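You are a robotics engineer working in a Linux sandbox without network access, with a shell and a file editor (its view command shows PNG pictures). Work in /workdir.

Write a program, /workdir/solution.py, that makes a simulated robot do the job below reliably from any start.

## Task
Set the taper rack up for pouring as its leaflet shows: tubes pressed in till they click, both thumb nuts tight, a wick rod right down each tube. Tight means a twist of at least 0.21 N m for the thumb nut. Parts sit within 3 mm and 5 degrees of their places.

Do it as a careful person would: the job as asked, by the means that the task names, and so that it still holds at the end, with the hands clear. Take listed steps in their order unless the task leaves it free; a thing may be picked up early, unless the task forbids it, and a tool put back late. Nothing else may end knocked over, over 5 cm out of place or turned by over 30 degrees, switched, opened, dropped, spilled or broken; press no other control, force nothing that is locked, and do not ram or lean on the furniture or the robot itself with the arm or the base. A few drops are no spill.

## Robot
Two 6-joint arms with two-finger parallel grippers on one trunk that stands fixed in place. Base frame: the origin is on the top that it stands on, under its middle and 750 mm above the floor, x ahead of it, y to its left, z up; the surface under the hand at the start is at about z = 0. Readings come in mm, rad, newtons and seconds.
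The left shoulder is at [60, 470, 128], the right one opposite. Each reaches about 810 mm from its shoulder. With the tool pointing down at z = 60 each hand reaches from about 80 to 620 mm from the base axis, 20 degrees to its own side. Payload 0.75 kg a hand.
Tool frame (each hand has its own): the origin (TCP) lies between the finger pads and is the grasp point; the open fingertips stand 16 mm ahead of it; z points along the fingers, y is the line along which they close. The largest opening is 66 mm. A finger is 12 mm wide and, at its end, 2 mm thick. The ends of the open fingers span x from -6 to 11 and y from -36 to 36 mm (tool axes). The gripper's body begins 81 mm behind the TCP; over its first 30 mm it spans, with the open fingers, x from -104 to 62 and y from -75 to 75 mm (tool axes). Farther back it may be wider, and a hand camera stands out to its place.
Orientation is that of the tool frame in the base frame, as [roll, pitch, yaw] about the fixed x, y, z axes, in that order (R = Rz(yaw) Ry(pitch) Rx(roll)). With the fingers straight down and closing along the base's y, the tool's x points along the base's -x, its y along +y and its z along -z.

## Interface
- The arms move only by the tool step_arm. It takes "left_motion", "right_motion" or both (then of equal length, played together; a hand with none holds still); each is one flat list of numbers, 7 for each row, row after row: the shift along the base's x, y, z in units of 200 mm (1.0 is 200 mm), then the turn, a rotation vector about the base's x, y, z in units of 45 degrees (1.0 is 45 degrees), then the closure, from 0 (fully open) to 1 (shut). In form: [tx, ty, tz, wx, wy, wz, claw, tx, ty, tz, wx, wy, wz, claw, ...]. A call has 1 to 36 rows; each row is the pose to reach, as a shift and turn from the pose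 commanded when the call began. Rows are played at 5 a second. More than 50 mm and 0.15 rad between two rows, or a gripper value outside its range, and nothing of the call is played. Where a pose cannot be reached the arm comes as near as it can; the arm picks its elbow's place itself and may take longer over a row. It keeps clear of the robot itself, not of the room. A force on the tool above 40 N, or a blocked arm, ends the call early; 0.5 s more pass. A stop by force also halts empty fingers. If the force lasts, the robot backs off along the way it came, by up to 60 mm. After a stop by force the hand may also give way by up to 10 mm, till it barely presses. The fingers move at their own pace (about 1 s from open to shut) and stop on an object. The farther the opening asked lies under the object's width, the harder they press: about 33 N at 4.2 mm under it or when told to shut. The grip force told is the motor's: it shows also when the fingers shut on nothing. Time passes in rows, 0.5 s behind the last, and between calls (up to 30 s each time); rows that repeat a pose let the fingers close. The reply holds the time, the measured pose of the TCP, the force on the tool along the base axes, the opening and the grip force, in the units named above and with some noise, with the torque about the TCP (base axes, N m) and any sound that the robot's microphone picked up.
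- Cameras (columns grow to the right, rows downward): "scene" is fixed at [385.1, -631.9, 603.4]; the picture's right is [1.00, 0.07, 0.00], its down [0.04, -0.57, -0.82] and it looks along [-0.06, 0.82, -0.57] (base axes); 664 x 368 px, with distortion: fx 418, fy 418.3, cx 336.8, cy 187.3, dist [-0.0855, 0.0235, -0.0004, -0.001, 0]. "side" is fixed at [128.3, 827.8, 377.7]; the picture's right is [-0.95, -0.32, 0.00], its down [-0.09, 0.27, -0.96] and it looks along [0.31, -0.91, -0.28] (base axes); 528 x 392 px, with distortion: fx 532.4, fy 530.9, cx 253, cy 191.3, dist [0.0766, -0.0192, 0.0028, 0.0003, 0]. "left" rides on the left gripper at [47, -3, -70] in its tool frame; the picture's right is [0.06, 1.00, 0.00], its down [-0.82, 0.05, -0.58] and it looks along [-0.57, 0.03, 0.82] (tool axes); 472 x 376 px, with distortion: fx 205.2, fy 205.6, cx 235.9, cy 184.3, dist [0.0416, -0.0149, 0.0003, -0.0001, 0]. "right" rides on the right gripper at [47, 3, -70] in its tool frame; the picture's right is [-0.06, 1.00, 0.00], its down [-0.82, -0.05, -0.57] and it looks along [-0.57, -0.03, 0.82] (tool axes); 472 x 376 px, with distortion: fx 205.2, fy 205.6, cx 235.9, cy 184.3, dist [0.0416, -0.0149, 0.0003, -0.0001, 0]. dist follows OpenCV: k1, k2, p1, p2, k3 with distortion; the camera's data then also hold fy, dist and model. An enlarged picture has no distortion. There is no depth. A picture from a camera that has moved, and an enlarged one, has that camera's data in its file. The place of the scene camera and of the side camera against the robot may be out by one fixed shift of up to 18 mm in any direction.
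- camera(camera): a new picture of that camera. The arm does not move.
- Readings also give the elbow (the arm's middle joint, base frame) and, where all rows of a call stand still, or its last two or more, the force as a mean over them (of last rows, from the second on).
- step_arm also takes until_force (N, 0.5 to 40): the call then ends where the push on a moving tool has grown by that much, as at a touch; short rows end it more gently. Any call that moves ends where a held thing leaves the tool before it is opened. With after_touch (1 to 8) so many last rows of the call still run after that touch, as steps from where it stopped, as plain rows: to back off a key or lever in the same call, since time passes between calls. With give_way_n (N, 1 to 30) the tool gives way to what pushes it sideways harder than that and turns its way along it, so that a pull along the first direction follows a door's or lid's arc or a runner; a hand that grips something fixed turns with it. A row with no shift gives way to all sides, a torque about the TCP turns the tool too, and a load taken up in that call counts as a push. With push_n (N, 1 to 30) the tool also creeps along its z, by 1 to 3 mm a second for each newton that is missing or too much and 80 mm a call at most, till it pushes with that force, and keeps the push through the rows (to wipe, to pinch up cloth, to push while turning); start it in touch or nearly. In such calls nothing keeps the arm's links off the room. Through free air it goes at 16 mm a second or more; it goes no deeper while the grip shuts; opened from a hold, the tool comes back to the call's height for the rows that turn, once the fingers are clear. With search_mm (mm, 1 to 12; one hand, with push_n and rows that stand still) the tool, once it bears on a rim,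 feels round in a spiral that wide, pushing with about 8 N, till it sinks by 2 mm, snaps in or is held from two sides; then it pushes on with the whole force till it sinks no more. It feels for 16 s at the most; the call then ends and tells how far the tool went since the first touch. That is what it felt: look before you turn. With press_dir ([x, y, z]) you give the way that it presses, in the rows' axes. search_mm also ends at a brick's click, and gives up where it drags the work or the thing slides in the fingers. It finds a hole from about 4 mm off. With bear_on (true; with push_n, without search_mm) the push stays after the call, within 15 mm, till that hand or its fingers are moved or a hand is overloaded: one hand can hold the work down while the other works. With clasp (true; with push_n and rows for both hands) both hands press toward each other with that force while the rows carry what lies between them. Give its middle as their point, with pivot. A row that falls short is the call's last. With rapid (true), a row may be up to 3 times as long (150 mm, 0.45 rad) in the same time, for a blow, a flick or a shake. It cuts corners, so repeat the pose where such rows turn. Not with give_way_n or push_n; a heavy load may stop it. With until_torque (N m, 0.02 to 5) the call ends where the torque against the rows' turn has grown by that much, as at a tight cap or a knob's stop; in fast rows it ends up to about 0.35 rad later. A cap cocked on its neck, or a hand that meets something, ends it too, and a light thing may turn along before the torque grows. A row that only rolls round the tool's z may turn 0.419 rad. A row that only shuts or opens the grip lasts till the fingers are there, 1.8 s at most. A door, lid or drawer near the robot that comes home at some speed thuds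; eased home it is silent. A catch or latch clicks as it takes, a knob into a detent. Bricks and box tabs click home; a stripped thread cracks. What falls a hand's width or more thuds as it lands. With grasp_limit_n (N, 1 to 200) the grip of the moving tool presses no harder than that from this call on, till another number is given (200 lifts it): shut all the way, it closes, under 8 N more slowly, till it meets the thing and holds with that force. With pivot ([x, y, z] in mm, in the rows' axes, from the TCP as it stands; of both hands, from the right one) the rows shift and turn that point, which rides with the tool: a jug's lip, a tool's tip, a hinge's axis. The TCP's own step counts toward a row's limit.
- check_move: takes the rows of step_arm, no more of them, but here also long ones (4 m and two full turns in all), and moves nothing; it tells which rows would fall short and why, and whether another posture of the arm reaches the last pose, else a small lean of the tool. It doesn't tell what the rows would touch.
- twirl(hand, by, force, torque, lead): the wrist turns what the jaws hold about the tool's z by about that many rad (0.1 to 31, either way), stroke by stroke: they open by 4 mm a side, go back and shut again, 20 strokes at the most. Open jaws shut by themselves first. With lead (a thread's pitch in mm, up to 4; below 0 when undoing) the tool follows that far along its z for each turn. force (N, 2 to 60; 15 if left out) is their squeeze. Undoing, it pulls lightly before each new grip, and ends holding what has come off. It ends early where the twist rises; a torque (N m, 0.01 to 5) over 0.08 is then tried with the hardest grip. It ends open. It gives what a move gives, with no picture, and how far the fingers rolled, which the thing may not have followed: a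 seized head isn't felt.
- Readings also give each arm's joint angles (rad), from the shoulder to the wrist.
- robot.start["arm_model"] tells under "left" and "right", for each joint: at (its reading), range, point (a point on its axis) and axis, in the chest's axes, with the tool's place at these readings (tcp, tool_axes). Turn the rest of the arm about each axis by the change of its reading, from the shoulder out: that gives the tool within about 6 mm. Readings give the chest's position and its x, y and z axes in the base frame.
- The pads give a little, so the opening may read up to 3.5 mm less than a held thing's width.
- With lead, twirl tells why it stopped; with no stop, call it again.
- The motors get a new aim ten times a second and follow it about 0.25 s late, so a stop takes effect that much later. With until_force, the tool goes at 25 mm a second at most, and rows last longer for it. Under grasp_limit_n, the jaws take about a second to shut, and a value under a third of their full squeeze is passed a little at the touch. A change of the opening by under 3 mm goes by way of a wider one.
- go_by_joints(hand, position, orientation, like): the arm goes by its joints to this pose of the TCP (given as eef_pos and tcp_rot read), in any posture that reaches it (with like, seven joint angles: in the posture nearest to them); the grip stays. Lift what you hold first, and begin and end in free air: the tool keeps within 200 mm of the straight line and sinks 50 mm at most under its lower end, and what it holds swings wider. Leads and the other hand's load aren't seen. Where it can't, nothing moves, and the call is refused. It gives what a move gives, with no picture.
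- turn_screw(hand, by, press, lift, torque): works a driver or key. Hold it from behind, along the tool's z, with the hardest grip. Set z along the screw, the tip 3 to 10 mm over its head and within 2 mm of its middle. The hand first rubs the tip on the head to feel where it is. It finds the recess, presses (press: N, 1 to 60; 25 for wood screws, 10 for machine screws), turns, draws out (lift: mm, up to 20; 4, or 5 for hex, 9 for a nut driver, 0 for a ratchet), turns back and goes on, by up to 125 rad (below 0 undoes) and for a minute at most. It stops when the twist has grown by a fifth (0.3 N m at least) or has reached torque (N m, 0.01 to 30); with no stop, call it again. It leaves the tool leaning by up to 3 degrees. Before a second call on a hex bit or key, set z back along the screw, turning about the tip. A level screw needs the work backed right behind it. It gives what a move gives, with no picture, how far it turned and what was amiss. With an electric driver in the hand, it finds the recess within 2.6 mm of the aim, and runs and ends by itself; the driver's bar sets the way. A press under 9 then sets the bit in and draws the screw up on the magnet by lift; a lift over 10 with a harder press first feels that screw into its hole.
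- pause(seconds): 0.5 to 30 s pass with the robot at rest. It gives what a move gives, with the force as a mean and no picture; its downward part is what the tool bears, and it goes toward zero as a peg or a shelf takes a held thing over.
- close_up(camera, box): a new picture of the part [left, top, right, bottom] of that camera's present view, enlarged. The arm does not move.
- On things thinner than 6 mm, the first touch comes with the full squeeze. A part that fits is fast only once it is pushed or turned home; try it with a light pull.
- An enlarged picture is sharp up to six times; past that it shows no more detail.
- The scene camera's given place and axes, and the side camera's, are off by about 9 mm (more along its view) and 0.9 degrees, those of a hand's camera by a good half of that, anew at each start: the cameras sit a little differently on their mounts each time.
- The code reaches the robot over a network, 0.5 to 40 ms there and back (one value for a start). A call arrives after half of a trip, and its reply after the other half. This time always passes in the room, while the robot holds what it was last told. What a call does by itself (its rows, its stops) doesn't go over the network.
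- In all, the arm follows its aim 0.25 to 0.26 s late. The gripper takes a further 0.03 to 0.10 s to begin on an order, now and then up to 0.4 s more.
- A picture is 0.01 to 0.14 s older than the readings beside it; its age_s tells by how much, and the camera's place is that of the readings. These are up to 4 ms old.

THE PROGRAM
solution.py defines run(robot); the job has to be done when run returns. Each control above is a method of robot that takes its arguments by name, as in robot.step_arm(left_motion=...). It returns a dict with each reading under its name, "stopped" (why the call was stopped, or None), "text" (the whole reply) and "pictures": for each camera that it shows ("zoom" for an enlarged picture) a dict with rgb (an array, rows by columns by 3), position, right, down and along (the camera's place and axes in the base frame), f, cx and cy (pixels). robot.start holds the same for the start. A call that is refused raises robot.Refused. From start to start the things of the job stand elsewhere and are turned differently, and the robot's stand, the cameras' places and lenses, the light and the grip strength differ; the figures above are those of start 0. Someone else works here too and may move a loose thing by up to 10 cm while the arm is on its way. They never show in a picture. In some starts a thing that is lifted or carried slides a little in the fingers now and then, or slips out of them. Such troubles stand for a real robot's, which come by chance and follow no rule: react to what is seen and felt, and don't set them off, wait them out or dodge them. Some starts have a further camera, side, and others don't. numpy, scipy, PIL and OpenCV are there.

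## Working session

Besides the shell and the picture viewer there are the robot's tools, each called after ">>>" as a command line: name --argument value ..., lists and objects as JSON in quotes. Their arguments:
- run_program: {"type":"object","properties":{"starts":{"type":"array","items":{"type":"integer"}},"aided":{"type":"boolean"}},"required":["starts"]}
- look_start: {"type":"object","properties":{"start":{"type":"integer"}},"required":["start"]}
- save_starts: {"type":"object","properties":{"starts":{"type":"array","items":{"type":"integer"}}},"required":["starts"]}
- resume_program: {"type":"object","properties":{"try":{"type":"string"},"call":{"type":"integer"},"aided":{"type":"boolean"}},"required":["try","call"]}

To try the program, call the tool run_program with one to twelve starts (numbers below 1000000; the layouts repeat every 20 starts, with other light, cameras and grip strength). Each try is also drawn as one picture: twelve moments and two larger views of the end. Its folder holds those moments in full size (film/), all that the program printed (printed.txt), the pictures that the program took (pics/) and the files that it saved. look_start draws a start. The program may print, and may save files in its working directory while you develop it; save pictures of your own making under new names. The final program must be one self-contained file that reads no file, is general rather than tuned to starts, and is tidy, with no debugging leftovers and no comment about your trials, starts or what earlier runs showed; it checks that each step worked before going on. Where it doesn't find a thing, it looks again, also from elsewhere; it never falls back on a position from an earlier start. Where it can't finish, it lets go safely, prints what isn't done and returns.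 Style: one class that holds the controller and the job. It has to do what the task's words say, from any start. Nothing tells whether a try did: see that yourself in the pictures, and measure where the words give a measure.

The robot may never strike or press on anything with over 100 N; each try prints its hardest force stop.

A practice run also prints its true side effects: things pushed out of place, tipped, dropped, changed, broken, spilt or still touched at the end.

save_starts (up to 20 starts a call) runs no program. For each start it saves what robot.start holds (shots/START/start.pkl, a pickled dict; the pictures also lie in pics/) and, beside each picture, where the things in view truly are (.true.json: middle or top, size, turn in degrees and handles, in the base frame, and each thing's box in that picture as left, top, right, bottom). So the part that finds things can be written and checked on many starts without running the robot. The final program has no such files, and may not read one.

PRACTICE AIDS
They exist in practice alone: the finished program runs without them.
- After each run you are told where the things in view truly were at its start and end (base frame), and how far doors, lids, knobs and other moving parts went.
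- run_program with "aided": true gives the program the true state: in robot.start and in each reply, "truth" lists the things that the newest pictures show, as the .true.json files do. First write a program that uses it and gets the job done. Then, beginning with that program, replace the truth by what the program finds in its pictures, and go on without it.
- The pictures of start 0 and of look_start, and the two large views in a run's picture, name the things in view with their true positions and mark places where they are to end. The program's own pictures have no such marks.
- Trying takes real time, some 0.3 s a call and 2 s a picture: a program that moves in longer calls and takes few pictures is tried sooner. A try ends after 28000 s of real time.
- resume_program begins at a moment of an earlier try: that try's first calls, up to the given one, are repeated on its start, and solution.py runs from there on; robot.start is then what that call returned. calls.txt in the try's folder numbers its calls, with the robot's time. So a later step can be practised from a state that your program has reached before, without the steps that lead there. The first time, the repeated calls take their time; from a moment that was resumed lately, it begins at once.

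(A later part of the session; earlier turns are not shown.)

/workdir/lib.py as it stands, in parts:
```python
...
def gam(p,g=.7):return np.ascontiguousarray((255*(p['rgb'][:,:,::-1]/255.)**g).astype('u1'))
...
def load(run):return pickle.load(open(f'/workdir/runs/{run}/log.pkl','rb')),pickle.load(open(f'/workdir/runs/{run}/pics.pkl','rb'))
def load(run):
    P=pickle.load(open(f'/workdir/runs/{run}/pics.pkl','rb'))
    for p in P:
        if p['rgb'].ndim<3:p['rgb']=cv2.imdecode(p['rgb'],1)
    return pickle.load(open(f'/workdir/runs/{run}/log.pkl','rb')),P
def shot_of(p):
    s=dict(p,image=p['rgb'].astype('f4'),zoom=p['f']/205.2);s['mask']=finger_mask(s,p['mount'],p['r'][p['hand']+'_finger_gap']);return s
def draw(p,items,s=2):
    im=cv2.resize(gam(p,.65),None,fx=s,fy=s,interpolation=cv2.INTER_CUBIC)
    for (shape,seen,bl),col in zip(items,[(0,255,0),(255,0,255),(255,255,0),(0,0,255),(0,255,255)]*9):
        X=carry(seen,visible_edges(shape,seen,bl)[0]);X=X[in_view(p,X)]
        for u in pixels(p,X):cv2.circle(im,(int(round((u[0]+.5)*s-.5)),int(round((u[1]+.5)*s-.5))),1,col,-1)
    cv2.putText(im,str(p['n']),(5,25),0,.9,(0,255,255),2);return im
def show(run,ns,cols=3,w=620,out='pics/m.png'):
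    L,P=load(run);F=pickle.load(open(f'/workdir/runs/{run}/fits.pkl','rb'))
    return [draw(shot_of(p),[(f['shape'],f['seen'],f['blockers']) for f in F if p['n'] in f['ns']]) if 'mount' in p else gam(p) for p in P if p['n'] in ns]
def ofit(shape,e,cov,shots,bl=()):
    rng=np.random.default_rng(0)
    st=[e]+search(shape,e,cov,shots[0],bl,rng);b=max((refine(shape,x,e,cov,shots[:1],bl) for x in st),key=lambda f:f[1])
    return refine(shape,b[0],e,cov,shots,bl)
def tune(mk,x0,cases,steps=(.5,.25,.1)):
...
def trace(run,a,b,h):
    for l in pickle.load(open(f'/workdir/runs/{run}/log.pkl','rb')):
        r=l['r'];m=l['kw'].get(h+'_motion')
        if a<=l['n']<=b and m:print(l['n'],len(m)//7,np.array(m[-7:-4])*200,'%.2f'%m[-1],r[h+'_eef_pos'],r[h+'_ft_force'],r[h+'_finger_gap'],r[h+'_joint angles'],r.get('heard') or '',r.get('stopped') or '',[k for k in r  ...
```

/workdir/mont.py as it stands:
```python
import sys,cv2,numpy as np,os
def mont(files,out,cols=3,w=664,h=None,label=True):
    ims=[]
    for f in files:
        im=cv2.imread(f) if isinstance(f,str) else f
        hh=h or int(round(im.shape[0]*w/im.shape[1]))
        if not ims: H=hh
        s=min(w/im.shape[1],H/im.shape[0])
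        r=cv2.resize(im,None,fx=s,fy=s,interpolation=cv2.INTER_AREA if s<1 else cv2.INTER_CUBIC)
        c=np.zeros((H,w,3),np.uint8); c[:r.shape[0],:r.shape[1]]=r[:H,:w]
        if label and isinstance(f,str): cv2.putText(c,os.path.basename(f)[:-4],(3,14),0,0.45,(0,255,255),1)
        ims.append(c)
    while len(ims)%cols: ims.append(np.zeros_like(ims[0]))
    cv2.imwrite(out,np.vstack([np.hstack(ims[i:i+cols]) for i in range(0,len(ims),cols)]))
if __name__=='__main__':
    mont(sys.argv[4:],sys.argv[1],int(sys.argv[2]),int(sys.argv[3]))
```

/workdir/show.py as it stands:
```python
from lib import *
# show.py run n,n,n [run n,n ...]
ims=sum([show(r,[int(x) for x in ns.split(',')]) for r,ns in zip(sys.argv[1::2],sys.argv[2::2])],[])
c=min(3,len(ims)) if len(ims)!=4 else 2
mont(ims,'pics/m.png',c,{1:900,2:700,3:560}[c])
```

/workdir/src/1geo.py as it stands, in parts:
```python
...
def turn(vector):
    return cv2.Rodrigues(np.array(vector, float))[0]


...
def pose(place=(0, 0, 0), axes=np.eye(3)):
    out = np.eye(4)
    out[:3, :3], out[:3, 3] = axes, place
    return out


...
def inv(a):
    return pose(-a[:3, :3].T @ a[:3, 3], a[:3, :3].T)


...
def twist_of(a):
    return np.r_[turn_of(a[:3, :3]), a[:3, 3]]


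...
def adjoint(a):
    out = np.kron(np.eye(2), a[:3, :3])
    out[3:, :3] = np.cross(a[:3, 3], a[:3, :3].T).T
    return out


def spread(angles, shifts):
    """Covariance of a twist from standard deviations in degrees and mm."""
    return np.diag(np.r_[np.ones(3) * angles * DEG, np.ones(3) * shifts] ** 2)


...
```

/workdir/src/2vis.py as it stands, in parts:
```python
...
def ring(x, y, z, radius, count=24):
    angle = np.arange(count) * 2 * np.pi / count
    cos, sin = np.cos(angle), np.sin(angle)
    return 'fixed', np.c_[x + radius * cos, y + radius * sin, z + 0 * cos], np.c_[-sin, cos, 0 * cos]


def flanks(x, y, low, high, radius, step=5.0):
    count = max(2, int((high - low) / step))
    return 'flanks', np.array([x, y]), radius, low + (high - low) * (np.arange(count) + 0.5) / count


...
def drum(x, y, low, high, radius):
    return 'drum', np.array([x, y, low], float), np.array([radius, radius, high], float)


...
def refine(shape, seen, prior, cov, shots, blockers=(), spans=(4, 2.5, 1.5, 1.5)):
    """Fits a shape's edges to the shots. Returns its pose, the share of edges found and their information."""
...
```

```bash
cd /workdir; export OMP_NUM_THREADS=1 OPENBLAS_NUM_THREADS=1; grep -n "TRUE thumb nut" runs/021_start5/out.txt | head -40; grep -n "HEARD [a-z]" runs/021_start5/out.txt | cut -c1-200; python3 show.py 021_start5 235,238,241,244,255,254
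```

```text
212:      TRUE thumb nut [111.0, 298.0, 8.0] -120.0 0 [0.0, 16.0]
214:      TRUE thumb nut [110.0, 299.0, 53.0] -120.0 0 [44.0, 61.0]
216:      TRUE thumb nut [110.0, 293.0, 158.0] -120.0 0 [150.0, 166.0]
218:      TRUE thumb nut [126.0, 327.0, 8.0] 69.0 180 [0.0, 16.0]
232:      TRUE thumb nut [127.0, 327.0, 8.0] 70.0 180 [0.0, 16.0]
234:      TRUE thumb nut [125.0, 328.0, 52.0] 70.0 180 [44.0, 60.0]
236:      TRUE thumb nut [127.0, 326.0, 168.0] 69.0 180 [160.0, 176.0]
237:      TRUE thumb nut [336.0, 225.0, 184.0] 131.0 180 [176.0, 192.0]
238:      TRUE thumb nut [335.0, 226.0, 185.0] 131.0 179 [177.0, 194.0]
240:      TRUE thumb nut [335.0, 226.0, 186.0] 131.0 179 [177.0, 194.0]
242:      TRUE thumb nut [325.0, 226.0, 144.0] 131.0 179 [136.0, 153.0]
243:      TRUE thumb nut [324.0, 226.0, 134.0] 131.0 179 [126.0, 142.0]
244:      TRUE thumb nut [324.0, 227.0, 136.0] 131.0 179 [127.0, 144.0]
245:      TRUE thumb nut [324.0, 226.0, 135.0] 131.0 179 [127.0, 143.0]
247:      TRUE thumb nut [324.0, 226.0, 120.0] 131.0 179 [112.0, 129.0]
250:      TRUE thumb nut [325.0, 226.0, 118.0] -66.0 178 [109.0, 127.0]
252:      TRUE thumb nut [325.0, 226.0, 114.0] -66.0 180 [106.0, 122.0]
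254:      TRUE thumb nut [325.0, 226.0, 114.0] -23.0 178 [106.0, 123.0]
257:      TRUE thumb nut [325.0, 227.0, 114.0] 21.0 179 [106.0, 123.0]
259:      TRUE thumb nut [325.0, 227.0, 114.0] 21.0 180 [106.0, 122.0]
261:      TRUE thumb nut [325.0, 226.0, 115.0] 55.0 178 [106.0, 123.0]
264:      TRUE thumb nut [325.0, 226.0, 115.0] 91.0 177 [106.0, 124.0]
267:      TRUE thumb nut [325.0, 226.0, 114.0] 134.0 179 [106.0, 122.0]
282:      TRUE thumb nut [325.0, 227.0, 115.0] -84.0 178 [106.0, 123.0]
330:      TRUE thumb nut [325.0, 226.0, 115.0] -127.0 179 [107.0, 123.0]
341:      TRUE thumb nut [325.0, 226.0, 116.0] -66.0 179 [107.0, 124.0]
384:      TRUE thumb nut [324.0, 227.0, 114.0] 164.0 180 [106.0, 122.0]
403:      TRUE thumb nut [324.0, 226.0, 114.0] 144.0 180 [106.0, 122.0]
407:      TRUE thumb nut [325.0, 227.0, 116.0] 174.0 178 [107.0, 124.0]
425:      TRUE thumb nut [324.0, 226.0, 115.0] -97.0 180 [107.0, 123.0]
426:      TRUE thumb nut [324.0, 226.0, 115.0] -100.0 179 [107.0, 123.0]
432:      TRUE thumb nut [325.0, 227.0, 115.0] -77.0 180 [106.0, 123.0]
436:      TRUE thumb nut [325.0, 227.0, 114.0] -36.0 178 [106.0, 123.0]
439:      TRUE thumb nut [325.0, 226.0, 115.0] -45.0 180 [107.0, 124.0]
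448:      TRUE thumb nut [324.0, 227.0, 114.0] 25.0 178 [106.0, 123.0]
464:      TRUE thumb nut [325.0, 227.0, 115.0] 114.0 179 [107.0, 123.0]
513:      TRUE thumb nut [325.0, 227.0, 115.0] 83.0 177 [106.0, 123.0]
581:      TRUE thumb nut [325.0, 227.0, 117.0] -5.0 178 [108.0, 125.0]
592:      TRUE thumb nut [325.0, 227.0, 117.0] 55.0 177 [108.0, 126.0]
618:      TRUE thumb nut [325.0, 227.0, 116.0] -155.0 177 [107.0, 125.0]
33:#47 t85    step_arm STOP None HEARD thud
103:#108 t242    step_arm STOP stopped in row 16 (left hand): until_force HEARD snap
130:#132 t292    step_arm STOP stopped in row 15 (left hand): until_force HEARD snap
156:#157 t343    step_arm STOP stopped in row 15 (left hand): until_force HEARD snap
182:#181 t387    step_arm STOP stopped in row 15 (left hand): until_force HEARD snap
219:#224 t466    step_arm STOP None HEARD thud
317:#409 t785    step_arm STOP None HEARD pop, pop, pop, pop
```

```bash
cd /workdir; grep -n "TRUE thumb nut" runs/021_start8/out.txt | head -30; awk '/forced drop nut/{f=1} f{print; if(++n>60)exit}' runs/021_start8/out.txt | cut -c1-220
```

```text
154:      TRUE thumb nut [213.0, 267.0, 52.0] 80.0 0 [44.0, 60.0]
156:      TRUE thumb nut [215.0, 266.0, 164.0] 80.0 0 [156.0, 172.0]
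157:      TRUE thumb nut [412.0, 196.0, 174.0] 128.0 1 [165.0, 182.0]
158:      TRUE thumb nut [410.0, 197.0, 174.0] 128.0 2 [166.0, 183.0]
161:      TRUE thumb nut [391.0, 195.0, 138.0] 128.0 1 [129.0, 146.0]
162:      TRUE thumb nut [390.0, 197.0, 130.0] 128.0 0 [122.0, 138.0]
163:      TRUE thumb nut [390.0, 195.0, 130.0] 128.0 0 [122.0, 138.0]
164:      TRUE thumb nut [390.0, 197.0, 131.0] 128.0 0 [123.0, 139.0]
165:      TRUE thumb nut [390.0, 196.0, 130.0] 128.0 0 [122.0, 139.0]
168:      TRUE thumb nut [391.0, 195.0, 122.0] 128.0 0 [113.0, 130.0]
172:      TRUE thumb nut [390.0, 196.0, 122.0] 130.0 0 [114.0, 130.0]
173:      TRUE thumb nut [391.0, 195.0, 121.0] -60.0 0 [113.0, 129.0]
176:      TRUE thumb nut [391.0, 195.0, 120.0] -20.0 0 [112.0, 128.0]
180:      TRUE thumb nut [390.0, 195.0, 119.0] 31.0 0 [111.0, 127.0]
182:      TRUE thumb nut [391.0, 195.0, 119.0] 31.0 0 [111.0, 127.0]
184:      TRUE thumb nut [391.0, 195.0, 118.0] 72.0 0 [110.0, 126.0]
187:      TRUE thumb nut [391.0, 195.0, 117.0] 120.0 0 [109.0, 125.0]
190:      TRUE thumb nut [391.0, 195.0, 116.0] 161.0 0 [108.0, 124.0]
193:      TRUE thumb nut [391.0, 195.0, 115.0] -149.0 0 [107.0, 123.0]
196:      TRUE thumb nut [390.0, 196.0, 114.0] 62.0 0 [106.0, 122.0]
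199:      TRUE thumb nut [391.0, 195.0, 114.0] 62.0 0 [106.0, 122.0]
201:      TRUE thumb nut [391.0, 196.0, 114.0] 50.0 0 [106.0, 122.0]
212:      TRUE thumb nut [300.0, -182.0, 53.0] 162.0 0 [45.0, 61.0]
214:      TRUE thumb nut [305.0, -176.0, 143.0] 162.0 0 [135.0, 151.0]
216:      TRUE thumb nut [270.0, -197.0, 8.0] 85.0 180 [0.0, 16.0]
232:      TRUE thumb nut [270.0, -198.0, 53.0] 86.0 180 [45.0, 61.0]
234:      TRUE thumb nut [272.0, -194.0, 170.0] 85.0 180 [162.0, 178.0]
235:      TRUE thumb nut [380.0, -39.0, 174.0] 41.0 171 [164.0, 184.0]
236:      TRUE thumb nut [379.0, -41.0, 173.0] 41.0 173 [163.0, 183.0]
239:      TRUE thumb nut [375.0, -34.0, 137.0] 40.0 179 [129.0, 146.0]
forced drop nut [ 310. -178.  156.]
      TRUE thumb nut [270.0, -197.0, 8.0] 85.0 180 [0.0, 16.0]
#268 t497    step_arm STOP None HEARD thud
Trying again: the nut has left the fingers.
#272 t501 ===== set_nut
#276 t509   scan nut [ 305.8 -180.2    0. ] (350, 150) 13.0s 0.54 [ 276. -202.    8.] [-0. -0.  1.]; 0.49 [ 277. -202.    8.] [-0.02 -0.   -1.  ];
#280 t519   scan nut [ 276.08 -202.24    8.05] (230, 25) 16.2s 0.34 [ 275. -200.    8.] [-0.01 -0.02  1.  ]; 0.31 [ 275. -201.   12.] [ 0.05  0.33 -0.94];
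#280 t519   spot 0.77 [ 0.42 -0.75 -0.   -0.17  0.57 -1.5 ]
#280 t519   spot 0.55 [-1.27 -0.38  0.   -1.17 -0.72 -2.16]
#280 t519   spot 0.55 [ 3.1  -1.6   0.   -0.61  3.34 -0.89]
#280 t519   spot 0.66 [ 1.7  -0.38  0.   -0.    0.16 -0.15]
#280 t519   confirm (array([ 275.73, -199.64,    6.25]), array([ 0.  , -0.01,  1.  ]))
#283 t526 locate right nut True 0.75 [ 276.74 -200.69    0.63] moved [ 0.   -0.    0.63  0.92 -1.46 -0.25]
#286 t529   spot 0.63 [ 0.03  0.1  -0.   -0.68  2.26 -1.68]
#287 t532   settle 1 [0.82 0.23 0.31] stretch 369 tilt 0
      TRUE post block [440.0, -410.0, 14.0] -90.0 0 [0.0, 28.0]
#289 t536   grasp miss [ 0.13  0.26 -0.1  -0.69  3.3  -1.88] held [ 0.66 -0.06 20.3 ]
      TRUE thumb nut [270.0, -198.0, 53.0] 86.0 180 [45.0, 61.0]
#290 t538   lift 45 [-0.36  0.34  0.03 -0.39 -1.22 44.76] gap 26.3 grip 28.8 F [ 0.8  0.3 -3.2]
      TRUE thumb nut [272.0, -194.0, 170.0] 85.0 180 [162.0, 178.0]
      TRUE thumb nut [380.0, -39.0, 174.0] 41.0 171 [164.0, 184.0]
      TRUE thumb nut [379.0, -41.0, 173.0] 41.0 173 [163.0, 183.0]
#295 t543 locate right rack True 0.78 [389.79  79.71  86.49] moved [ 0.12  0.45  0.13 -1.5  -5.36 -0.18]
#296 t543   load 0.79 [ 0.33  0.15 -0.    0.72  0.9  -1.67] tip [-0.47  0.15 21.97] lean -0.2
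      TRUE thumb nut [375.0, -34.0, 137.0] 40.0 179 [129.0, 146.0]
      TRUE thumb nut [378.0, -35.0, 133.0] 40.0 179 [124.0, 141.0]
      TRUE thumb nut [377.0, -34.0, 137.0] 40.0 179 [129.0, 146.0]
#300 t553   settle 3 [ 0.51  0.03 -0.85] stretch 584 tilt 0
      TRUE thumb nut [377.0, -34.0, 120.0] 40.0 179 [111.0, 128.0]
#301 t556    step_arm STOP stopped in row 14 (right hand): until_force HEARD None
#301 t556   sink (14, 6, 0.8) [ -0.93   0.05 -13.74] F [-1.7 -3.2 -3.7] latched 4
#301 t556   over stud 118.0 -10.6
      TRUE thumb nut [377.0, -34.0, 120.0] -62.0 178 [112.0, 129.0]
#303 t559    stroke 1.8 F [2.4 4.  1.1] M [-0.01 -0.01 -0.01] gap 26.5
      TRUE thumb nut [378.0, -34.0, 114.0] -51.0 180 [106.0, 122.0]
#305 t564   over stud 117.64747180105145 -4.6
      TRUE thumb nut [377.0, -34.0, 114.0] -51.0 180 [106.0, 122.0]
#308 t570    stroke 5.6 F [1.6 1.7 0.2] M [ 0.05 -0.09 -0.04] gap 26.9
      TRUE thumb nut [376.0, -34.0, 114.0] 0.0 180 [106.0, 122.0]
#310 t574   over stud 116.53418297412364 -0.7
      TRUE thumb nut [376.0, -34.0, 114.0] 29.0 179 [106.0, 123.0]
#313 t580    stroke 5.6 F [-0.5  0.6 -0.4] M [ 0.13 -0.04 -0.02] gap 26.7
#315 t584   over stud 115.4204962598381 1.0
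#318 t590    stroke 5.6 F [2.2 3.5 2. ] M [ 0.01  0.   -0.03] gap 26.9
#320 t596   over stud 114.30680954555257 0.3
      TRUE thumb nut [377.0, -35.0, 114.0] 61.0 180 [106.0, 122.0]
      TRUE thumb nut [376.0, -34.0, 115.0] 92.0 180 [107.0, 123.0]
#323 t602    stroke 5.6 F [-3.9 -5.6  0.4] M [ 0.04 -0.01 -0.01] gap 27.0
#325 t607   over stud 113.19312283126703 0.6
#328 t613    stroke 5.6 F [1.5 2.  2.3] M [-0.02  0.07 -0.02] gap 27.1
#330 t618   over stud 112.07983400433922 2.4
      TRUE thumb nut [377.0, -34.0, 119.0] 167.0 179 [110.0, 127.0]
#333 t624    stroke 5.6 F [-3.7 -5.7 -2.2] M [ 0.05 -0.02 -0.03] gap 27.6
#335 t628   over stud 110.96614729005368 -1.4
      TRUE thumb nut [377.0, -34.0, 116.0] -150.0 177 [107.0, 125.0]
#338 t634    stroke 5.6 F [-0.8 -1.5 -2.3] M [ 0.08 -0.1   0.  ] gap 26.8
#340 t639   over stud 110.5 4.2
      TRUE thumb nut [377.0, -34.0, 114.0] -109.0 179 [106.0, 122.0]
#343 t645    stroke 5.6 F [0.8 1.8 0. ] M [ 0.01 -0.07  0.01] gap 27.6
#345 t649   over stud 110.5 -0.1
twist -0.035
```

```bash
cd /workdir; export OMP_NUM_THREADS=1 OPENBLAS_NUM_THREADS=1; cat > v1.py <<'E'
from lib import *
ims=[]
for run,ns in (('021_start5',range(233,256)),('021_start8',range(277,297))):
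    L,P=load(run)
    for p in P:
        if p['n'] in ns and p['f']>300:
            im=gam(p,.8);cv2.putText(im,'%s %d z%.1f'%(run[-1],p['n'],p['f']/205),(5,25),0,.8,(0,255,255),2);ims.append(im)
print(len(ims));mont(ims,'pics/m.png',4,420)
E
python3 v1.py
```

```text
12
```

View /workdir/pics/m.png

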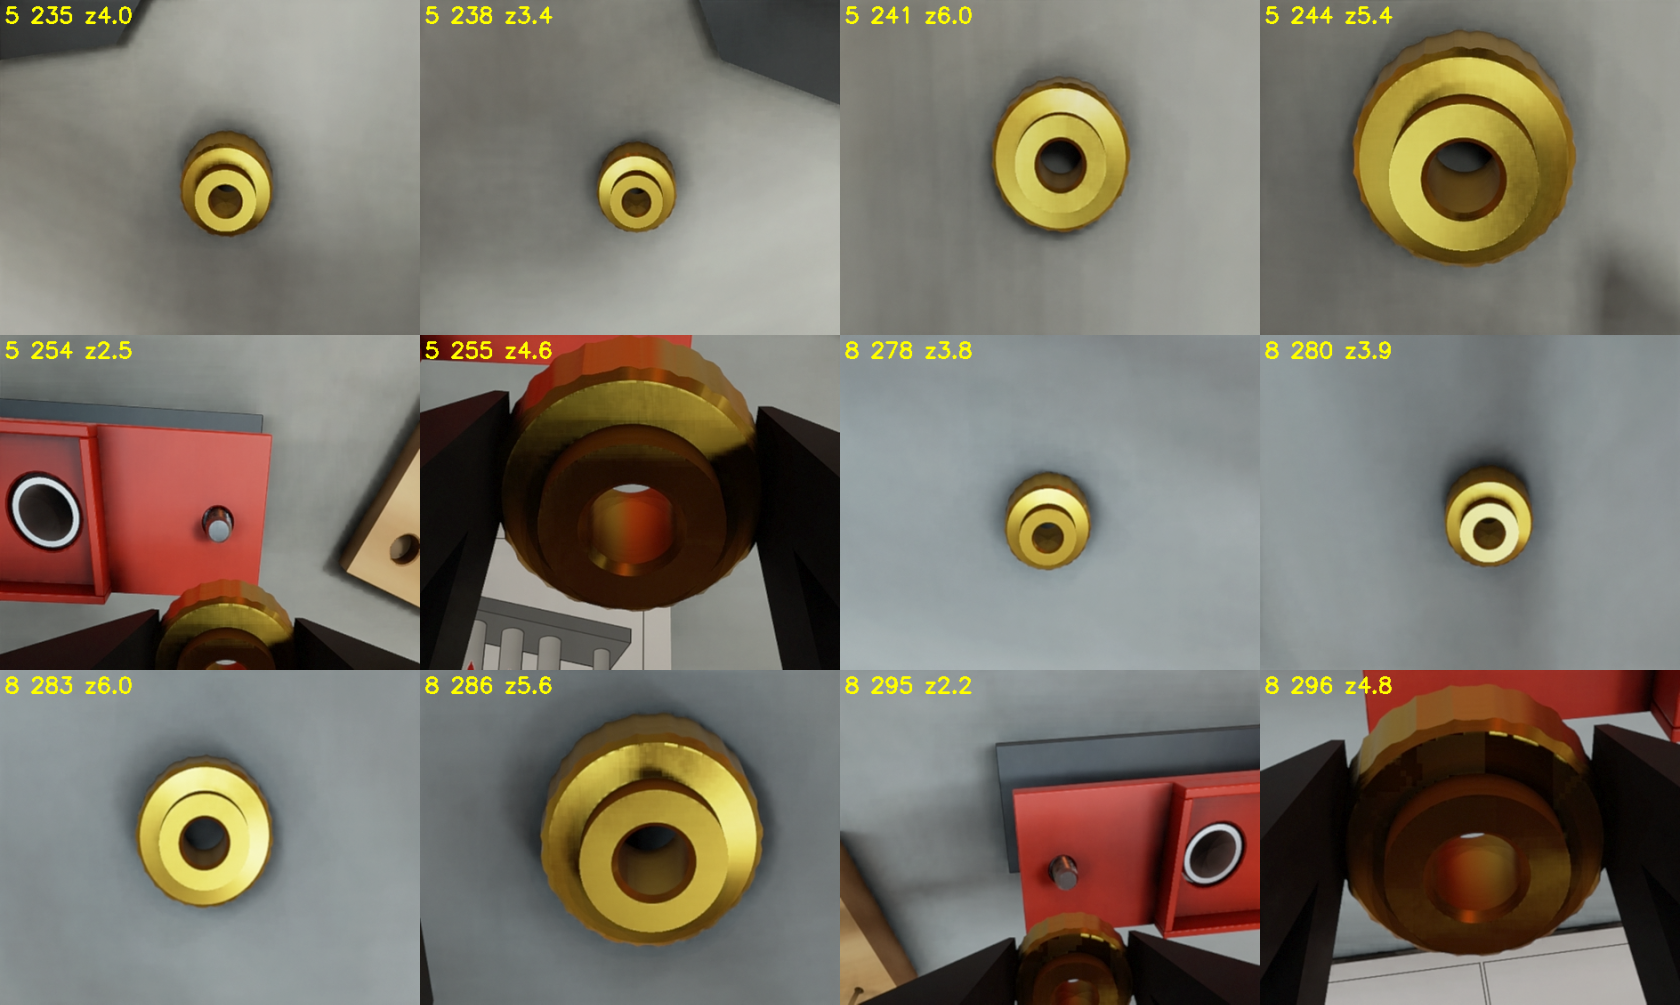

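```bash
cd /workdir; export OMP_NUM_THREADS=1 OPENBLAS_NUM_THREADS=1; cat > v2.py <<'E'
from lib import *
def mk(rc,rh,hc,ro,zo,rk,zk,zt):
    e=[ring(0,0,zt,13.05,36),ring(0,0,16,4.3),ring(0,0,zk,rk,36),flanks(0,0,zk+.4,15,13.55,2),ring(0,0,zo,ro,36),ring(0,0,hc,rc),ring(0,0,0,rc),ring(0,0,0,rh),flanks(0,0,0,hc,rc,1.5)]
    return e,[drum(0,0,zk,15.3,13.45),drum(0,0,0,zk,rc)]
cases=[];ps=[]
for run,ns,c in (('021_start5',(235,238,241,244),(123,324,16)),('021_start8',(278,280,283,286),(276,-200,16))):
    L,P=load(run)
    for p in P:
        if p['n'] in ns:
            s=shot_of(p);e=inv(p['camera'])@pose(c,turn([np.pi,0,0]));cov=spread((1,1,.01),3)
            f=ofit(mk(8.6,4.5,3,12.6,5,13.55,5.6,16),e,cov,[s]);print(p['n'],f[1]);cases.append((f[0],e,cov,[s],()));ps.append(s)
x=tune(mk,(8.6,4.5,3,12.6,5,13.55,5.6,16),cases)
ims=[]
for (st,e,c,sh,bl) in cases:
    f=refine(mk(*x),st,e,c,sh,bl);print('%.2f'%f[1],(sh[0]['camera']@f[0])[:3,3]);ims.append(draw(sh[0],[(mk(*x),f[0],())]))
mont(ims,'pics/m.png',4,460)
E
python3 v2.py
```

```text
235 0.7229116705502215
238 0.7564489824964789
241 0.8174866700141304
244 0.6965125204975026
278 0.7543510989582816
280 0.6253539903723754
283 0.6688131425717844
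286 0.689849514730332
start 0.7428229749016492
[ 8.7  5.   4.4 12.6  4.9 13.4  6.  16.5] 0.9058545707568151
0.88 [125.46 327.92  22.75]
0.90 [119.08 325.51  22.31]
0.92 [122.72 325.71  24.03]
0.91 [121.84 325.59  20.81]
0.92 [ 274.54 -200.72   22.14]
0.91 [ 274.99 -203.62   20.61]
0.92 [ 275.99 -201.45   23.44]
0.88 [ 275.3  -199.15   21.18]
```

View /workdir/pics/m.png

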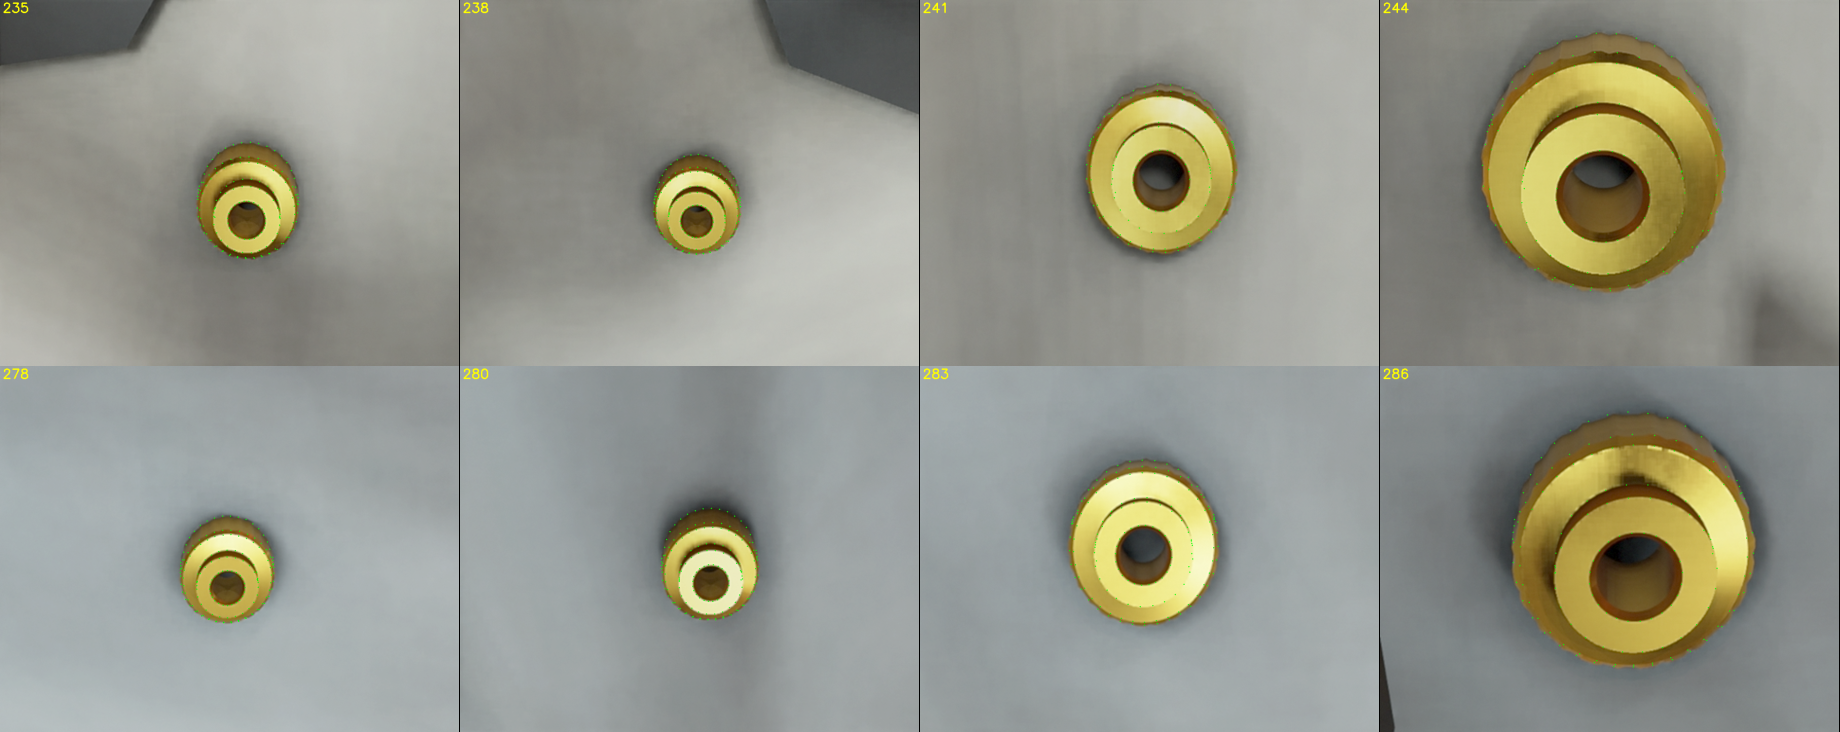

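```bash
cd /workdir; export OMP_NUM_THREADS=1 OPENBLAS_NUM_THREADS=1; sed -n 300,345p runs/021_start5/out.txt | cut -c1-200; python3 -c "
from lib import *
trace('021_start5',400,420,'left')" | cut -c1-250; sed -i 's/cov=spread((1,1,.01),3)/cov=spread((1,1,.01),(3,3,.05))/; s/(8.6,4.5,3,12.6,5,13.55,5.6,16)/(9,5.1,4.5,13,5,13.8,6,16)/g' v2.py; python3 v2.py
```

```text
twist 0.010
#376 t731   tighten [0.02, 0.02, 0.06, 0.06, 0.03] F [-0.4 -0.5  2.2]
#378 t733   over stud 110.5 -0.2
#381 t739    stroke 5.6 F [ 0.4 -0.9  0.7] M [ 0.04  0.05 -0.03] gap 27.4
#383 t743   over stud 110.5 -0.1
twist -0.020
#390 t753   tighten [0.01, 0.01, 0.0, 0.05, 0.0] F [ 0.9 -0.6  2.1]
#392 t755   over stud 110.5 -0.4
Trying again: the nut does not get tight.
#396 t760 ===== set_nut
#400 t766 locate left rack True 0.74 [312.04 109.75  85.12] moved [ 0.03 -0.15 -0.15 -0.16  0.01 -0.37]
#402 t766   spot 0.65 [-0.    1.1  -0.    0.84 -0.03 -7.05]
seat nut 115 [ 0.8 -0.  -7.1]
#406 t777   settle 3 [ 0.23 -0.71 -1.22] stretch 408 tilt 0
      TRUE pouring trough [316.0, 112.0, 108.0] -94.0 0 [98.0, 118.0]
#408 t783    stroke 3.5 F [ 0.9 -2.1  3.6] M [ 0.02 -0.02  0.02] gap 27.5
      TRUE mould tube [315.0, 91.0, 57.0] 14.0 0 [9.0, 105.0]
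#409 t785    step_arm STOP None HEARD pop, pop, pop, pop
      TRUE pouring trough [317.0, 112.0, 108.0] -94.0 0 [98.0, 118.0]
      TRUE mould tube [318.0, 132.0, 57.0] -22.0 0 [9.0, 105.0]
#410 t788   over stud 110.5 -4.2
twist 0.025
#417 t798   tighten [0.03, 0.05, 0.08, 0.05, 0.07] F [-0.4 -1.5  3.4]
#419 t800   over stud 110.5 -4.2
      TRUE rack base [316.0, 112.0, 59.0] -94.0 0 [0.0, 118.0]
#422 t806    stroke 5.6 F [-1.3  0.7  0.2] M [-0.06 -0.07  0.02] gap 27.3
#424 t810   over stud 110.5 -4.1
twist -0.025
#431 t820   tighten [0.0, 0.03, 0.02, 0.01, -0.01] F [-1.   0.7  1. ]
#433 t822   over stud 110.5 -4.0
      TRUE thumb nut [325.0, 226.0, 115.0] -127.0 179 [107.0, 123.0]
#436 t828    stroke 5.6 F [ 0.1 -0.4  0. ] M [ 0.06  0.03 -0.03] gap 26.7
#438 t833   over stud 110.5 -3.6
twist -0.010
#445 t843   tighten [-0.01, -0.01, 0.02, 0.04, 0.04] F [-0.4  1.7  0.5]
#447 t845   over stud 110.5 -3.4
#450 t851    stroke 5.6 F [-2.1 -0.5 -0.5] M [-0.06 -0.04  0.02] gap 26.7
#452 t856   over stud 110.5 -2.2
twist 0.000
#459 t866   tighten [0.01, 0.06, 0.04, 0.02, 0.01] F [-0.8  0.6  0.2]
#461 t867   over stud 110.5 -1.8
      TRUE thumb nut [325.0, 226.0, 116.0] -66.0 179 [107.0, 124.0]
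#464 t874    stroke 5.6 F [-1.4 -0.8  0. ] M [-0.03  0.   -0.02] gap 26.8
#466 t878   over stud 110.5 -0.5
twist -0.040
#473 t888   tighten [0.01, -0.01, -0.02, 0.01, -0.02] F [ 1.  -1.3 -0.3]
403 7 [-10.27   0.04 -49.53] 0.36 [325.8, 222.8, 146.6] [4.1, -2.7, 0.2] 41.7 [0.749, 0.044, 0.0, 1.792, 0.0, 1.3, 0.651]   ['truth']
404 8 [ -0.79   2.3  -31.38] 0.36 [322.9, 224.4, 123.7] [0.3, -0.6, 1.7] 41.7 [0.75, 0.049, 0.0, 1.866, 0.002, 1.211, 0.649]   ['truth']
405 8 [ 1.17 -0.6  -0.08] 0.36 [323.5, 224.3, 124.6] [0.8, 0.1, 1.4] 41.7 [0.75, 0.056, 0.0, 1.854, 0.0, 1.227, 0.649]   ['truth']
406 8 [ 0.46 -0.4  -0.79] 0.36 [324.3, 223.1, 122.4] [-0.7, -0.2, 4.1] 41.7 [0.75, 0.058, 0.0, 1.859, 0.002, 1.213, 0.648]   ['truth']
407 2 [0. 0. 0.] 1.00 [324.1, 222.5, 122.3] [0.3, -0.7, 6.8] 27.5 [0.75, 0.058, 0.0, 1.859, 0.005, 1.21, 0.651]   ['truth']
408 9 [0. 0. 0.] 1.00 [324.7, 223.0, 122.5] [0.9, -2.1, 3.6] 27.5 [0.75, 0.058, 0.0, 1.859, 0.002, 1.21, -2.791]   ['truth']
409 2 [0. 0. 0.] 0.36 [327.0, 226.3, 122.6] [0.1, 2.2, 6.7] 41.2 [0.74, 0.058, 0.0, 1.859, -0.002, 1.211, -2.803] pop, pop, pop, pop  ['truth']
410 14 [0. 0. 0.] 0.36 [323.6, 222.3, 122.5] [-1.0, -0.7, 5.4] 41.6 [0.752, 0.058, 0.0, 1.861, 0.003, 1.21, 2.793]   ['truth']
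411 1 [0. 0. 1.] 0.36 [323.7, 222.3, 122.5] [0.2, -0.9, 6.7] 41.6 [0.752, 0.058, 0.0, 1.861, 0.003, 1.21, 2.8]   ['truth']
412 2 [0. 0. 0.] 1.00 [324.1, 223.2, 122.3] [-0.1, -1.8, 4.0] 26.6 [0.749, 0.056, 0.0, 1.861, 0.005, 1.21, 2.8]   ['truth']
413 5 [0. 0. 0.] 1.00 [324.2, 223.1, 122.3] [-0.6, -1.1, 5.4] 26.6 [0.749, 0.056, 0.0, 1.861, 0.005, 1.208, 2.765]   ['truth']
414 5 [0. 0. 0.] 1.00 [324.1, 223.2, 122.3] [1.6, -3.2, 7.8] 26.6 [0.749, 0.056, 0.0, 1.861, 0.005, 1.208, 2.73]   ['truth']
415 5 [0. 0. 0.] 1.00 [324.0, 223.3, 122.3] [0.2, -1.8, 3.4] 26.6 [0.749, 0.056, 0.0, 1.861, 0.005, 1.21, 2.688]   ['truth']
416 5 [0. 0. 0.] 1.00 [324.0, 223.3, 122.3] [0.9, -1.2, 3.8] 26.6 [0.749, 0.056, 0.0, 1.861, 0.005, 1.21, 2.648]   ['truth']
417 5 [0. 0. 0.] 1.00 [324.0, 223.3, 122.3] [-0.4, -1.5, 3.4] 26.6 [0.749, 0.056, 0.0, 1.861, 0.005, 1.21, 2.604]   ['truth']
418 2 [0. 0. 0.] 0.36 [323.9, 223.3, 122.3] [-0.6, -1.8, 3.9] 41.4 [0.749, 0.056, 0.0, 1.862, 0.005, 1.21, 2.602]   ['truth']
419 1 [0. 0. 0.] 0.36 [323.6, 223.5, 122.5] [-0.9, 0.3, 2.4] 41.9 [0.749, 0.056, 0.0, 1.861, 0.005, 1.213, 2.791]   ['truth']
420 1 [0. 0. 1.] 0.36 [323.4, 223.8, 122.6] [0.0, -0.8, 1.5] 41.9 [0.749, 0.056, 0.0, 1.861, 0.005, 1.215, 2.794]   ['truth']
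235 0.8277062892267135
238 0.908019762536067
241 0.8657003427696954
244 0.7140257101989979
278 0.9027495779552814
280 0.90587189586684
283 0.9025426525811234
286 0.6797021201318941
start 0.8379957522230043
[ 9.1   5.2   4.4  13.1   5.   13.9   6.5  15.75] 0.8825680984724172
0.88 [124.85 324.77  16.  ]
0.92 [121.65 323.93  16.  ]
0.89 [123.41 324.28  16.  ]
0.84 [122.6  324.03  16.  ]
0.89 [ 277.47 -199.85   16.  ]
0.90 [ 275.09 -201.3    16.  ]
0.92 [ 276.98 -200.28   16.  ]
0.82 [ 276.7  -197.63   16.01]
```

```bash
cd /workdir; export OMP_NUM_THREADS=1 OPENBLAS_NUM_THREADS=1; cat > v3.py <<'E'
from lib import *
def mk(zk=6.2,rk=13.8,rf=13.7):
    e=[ring(0,0,16,13.05,36),ring(0,0,16,4.3),ring(0,0,zk,rk,36),flanks(0,0,6.5,15,rf,2),ring(0,0,5,13,36),ring(0,0,4.4,9),ring(0,0,0,9),ring(0,0,0,5.1),flanks(0,0,0,4.4,9,2)]
    return e,[drum(0,0,zk,15.3,13.6),drum(0,0,5,zk,13),drum(0,0,0,5,9)]
flip=pose((0,0,16),turn([np.pi,0,0]))
for run in ('019_start17','019_start3','020_start1','021_start5','021_start8'):
    L,P=load(run);F=pickle.load(open(f'runs/{run}/fits.pkl','rb'));P={p['n']:p for p in P};k=0
    for f in F:
        if len(f['shape'][0])==7 and f['shape'][1][0][2][0]==13.45 and f['share']>.55:
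            k+=1
            if k>14:break
            sh=[shot_of(P[n]) for n in f['ns']];cov=f['cov'][0]
            a=ofit(mk(),f['expected'],cov,sh,f['blockers']);b=ofit(mk(),f['expected']@flip,adjoint(inv(flip))@cov@adjoint(inv(flip)).T,sh,f['blockers'])
            print(run,f['ns'],f['who'],'old %.2f new %.2f flipped %.2f'%(f['share'],a[1],b[1]),twist_of(inv(f['seen'])@a[0])[3:])
E
python3 v3.py
```

```text
020_start1 [31] locate old 0.90 new 0.87 flipped 0.61 [ 0.01 -0.07  0.06]
020_start1 [34] locate old 0.75 new 0.76 flipped 0.56 [0.01 0.06 0.06]
020_start1 [234, 235] locate old 0.80 new 0.78 flipped 0.52 [ 0.04 -0.01 -0.08]
020_start1 [237, 238] spot old 0.76 new 0.73 flipped 0.45 [-0.07  0.07  0.09]
020_start1 [254] spot old 0.93 new 0.90 flipped 0.44 [-0.53  0.87  1.34]
020_start1 [256] spot old 0.95 new 0.89 flipped 0.53 [-0.78 -0.29  0.95]
020_start1 [258, 259] locate old 0.78 new 0.76 flipped 0.46 [ 0.04 -0.01 -0.06]
020_start1 [262, 263] spot old 0.76 new 0.75 flipped 0.51 [-0.73  0.23  0.75]
020_start1 [278, 279] locate old 0.80 new 0.79 flipped 0.47 [ 0.01 -0.03 -0.09]
020_start1 [281, 282] spot old 0.79 new 0.76 flipped 0.52 [-0.15  0.23  0.37]
020_start1 [292] check_load old 0.74 new 0.68 flipped 0.62 [-0.4   0.81  0.79]
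020_start1 [350, 349] spot old 0.79 new 0.75 flipped 0.44 [-0.08 -0.01  0.12]
020_start1 [354, 355] locate old 0.84 new 0.83 flipped 0.55 [-0.05  0.03  0.03]
020_start1 [357, 358] spot old 0.78 new 0.78 flipped 0.51 [-0.05 -0.07  0.17]
021_start5 [31] locate old 0.88 new 0.86 flipped 0.63 [-0.01 -0.03  0.07]
021_start5 [34] locate old 0.88 new 0.85 flipped 0.61 [-0.03  0.09  0.15]
021_start5 [213, 214] locate old 0.80 new 0.80 flipped 0.54 [0.06 0.03 0.08]
021_start5 [216, 217] spot old 0.79 new 0.76 flipped 0.59 [ 0.01 -0.04 -0.12]
021_start5 [235] spot old 0.62 new 0.64 flipped 0.92 [-0.01 -0.38 -1.57]
021_start5 [238] spot old 0.83 new 0.79 flipped 0.94 [ 0.43 -0.34  0.41]
021_start5 [238] spot old 0.67 new 0.94 flipped 0.78 [-0.81  0.01 -0.94]
021_start5 [240, 241] locate old 0.77 new 0.75 flipped 0.81 [-0.09 -0.08 -0.03]
021_start5 [243, 244] spot old 0.68 new 0.69 flipped 0.77 [-0.14  0.2   0.53]
021_start5 [255] check_load old 0.70 new 0.63 flipped 0.76 [-0.24  0.44  0.56]
021_start5 [402, 401] spot old 0.65 new 0.69 flipped 0.80 [ 0.2  -0.17 -1.67]
021_start5 [611, 610] spot old 0.64 new 0.79 flipped 0.79 [ 0.12  0.06 -0.67]
021_start5 [819, 818] spot old 0.82 new 0.81 flipped 0.78 [0.21 0.18 0.19]
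021_start5 [829, 828] spot old 0.64 new 0.82 flipped 0.79 [ 0.47 -0.11 -1.83]
021_start8 [30] locate old 0.86 new 0.83 flipped 0.55 [-0.03  0.04  0.08]
021_start8 [33] locate old 0.81 new 0.78 flipped 0.53 [-0.08 -0.07  0.17]
021_start8 [171, 172] locate old 0.76 new 0.76 flipped 0.45 [-0.01  0.05  0.24]
021_start8 [174, 175] spot old 0.79 new 0.74 flipped 0.43 [-0.11  0.05  0.14]
021_start8 [185] check_load old 0.82 new 0.73 flipped 0.68 [-0.31  0.41  0.51]
021_start8 [252, 251] spot old 0.79 new 0.75 flipped 0.42 [-0.05 -0.02  0.1 ]
021_start8 [255, 256] locate old 0.81 new 0.78 flipped 0.45 [ 0.04  0.02 -0.11]
021_start8 [259, 260] spot old 0.77 new 0.74 flipped 0.44 [-0.01 -0.06  0.08]
021_start8 [278] spot old 0.77 new 0.76 flipped 0.93 [ 0.4  -0.62  0.72]
021_start8 [280] spot old 0.55 new 0.54 flipped 0.93 [-0.64  0.09  0.88]
021_start8 [278] spot old 0.55 new 0.53 flipped 0.57 [-0.37 -4.35  1.81]
021_start8 [280] spot old 0.66 new 0.69 flipped 0.54 [ 0.64 -0.5   0.72]
021_start8 [282, 283] locate old 0.75 new 0.74 flipped 0.80 [-0.19 -0.   -0.07]
021_start8 [285, 286] spot old 0.63 new 0.61 flipped 0.74 [-0.1  -0.2   0.27]
```

```bash
cd /workdir; export OMP_NUM_THREADS=1 OPENBLAS_NUM_THREADS=1; cat > v4.py <<'E'
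from lib import *
def mk(zk=6.2,rk=13.8,rf=13.7,zc=5,ro=13,hc=4.4,rc=9,rh=5.1):
    e=[ring(0,0,16,13.05,36),ring(0,0,16,4.3),ring(0,0,zk,rk,36),flanks(0,0,zk+.3,15,rf,2),ring(0,0,zc,ro,36),ring(0,0,hc,rc),ring(0,0,0,rc),ring(0,0,0,rh),flanks(0,0,0,hc,rc,2)]
    return e,[drum(0,0,zk,15.3,13.45),drum(0,0,zc,zk,ro),drum(0,0,0,zc,rc)]
flip=pose((0,0,16),turn([np.pi,0,0]));cases=[];olds=[]
for run,up,dn in (('020_start1',(234,237,254,256,262,292,350),()),('021_start5',(213,216),(235,240,243,255)),('021_start8',(174,185,252,259),(278,280,282,285))):
    L,P=load(run);F=pickle.load(open(f'runs/{run}/fits.pkl','rb'));P={p['n']:p for p in P};done=set()
    for f in F:
        n=f['ns'][0]
        if len(f['shape'][0])==7 and f['shape'][1][0][2][0]==13.45 and n in up+dn and n not in done:
            done.add(n);sh=[shot_of(P[n]) for n in f['ns']];cov=f['cov'][0];e=f['expected']
            if n in dn:e=e@flip;cov=adjoint(inv(flip))@cov@adjoint(inv(flip)).T
            a=ofit(mk(),e,cov,sh,f['blockers']);cases.append((a[0],e,cov,sh,f['blockers']));olds.append((n,n in dn,f['share'],f['seen']))
x=tune(mk,(5.6,13.7,13.6,4.6,13,4.2,9,5.1),cases,(.4,.2))
for (st,e,c,sh,bl),o in zip(cases,olds):
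    f=refine(mk(*x),st,e,c,sh,bl);print(o[:2],'%.2f %.2f'%(o[2],f[1]),twist_of(inv(o[3])@f[0])[3:])
E
python3 v4.py
```

```text
start 0.7805499645860029
[ 5.6 13.7 13.8  4.6 13.4  4.4  9.   5.1] 0.7929290171552811
(234, False) 0.80 0.77 [ 0.03  0.02 -0.05]
(237, False) 0.76 0.77 [-0.11  0.08  0.12]
(254, False) 0.93 0.96 [-0.23  0.34  0.55]
(256, False) 0.95 0.94 [-0.19 -0.02  0.18]
(262, False) 0.76 0.75 [-0.16  0.03  0.15]
(292, False) 0.74 0.75 [-0.17  0.36  0.35]
(350, False) 0.79 0.81 [-0.2   0.02  0.25]
(213, False) 0.80 0.80 [0.05 0.06 0.1 ]
(216, False) 0.79 0.78 [-0.05  0.1   0.13]
(235, True) 0.62 0.82 [-1.83 -2.94 18.6 ]
(240, True) 0.77 0.72 [ 0.11 -0.77 16.19]
(243, True) 0.68 0.73 [-0.   -0.12 19.76]
(255, True) 0.70 0.70 [-0.1   0.13 21.31]
(174, False) 0.79 0.78 [-0.17  0.03  0.17]
(185, False) 0.82 0.80 [-0.19  0.22  0.27]
(252, False) 0.79 0.79 [-0.22 -0.08  0.34]
(259, False) 0.77 0.77 [ 0.04 -0.1   0.12]
(278, True) 0.77 0.87 [-0.6   0.79 18.63]
(280, True) 0.55 0.88 [ 1.24  0.04 15.91]
(282, True) 0.75 0.75 [ 0.51  0.75 15.9 ]
(285, True) 0.63 0.70 [ 0.13  0.25 19.63]
```

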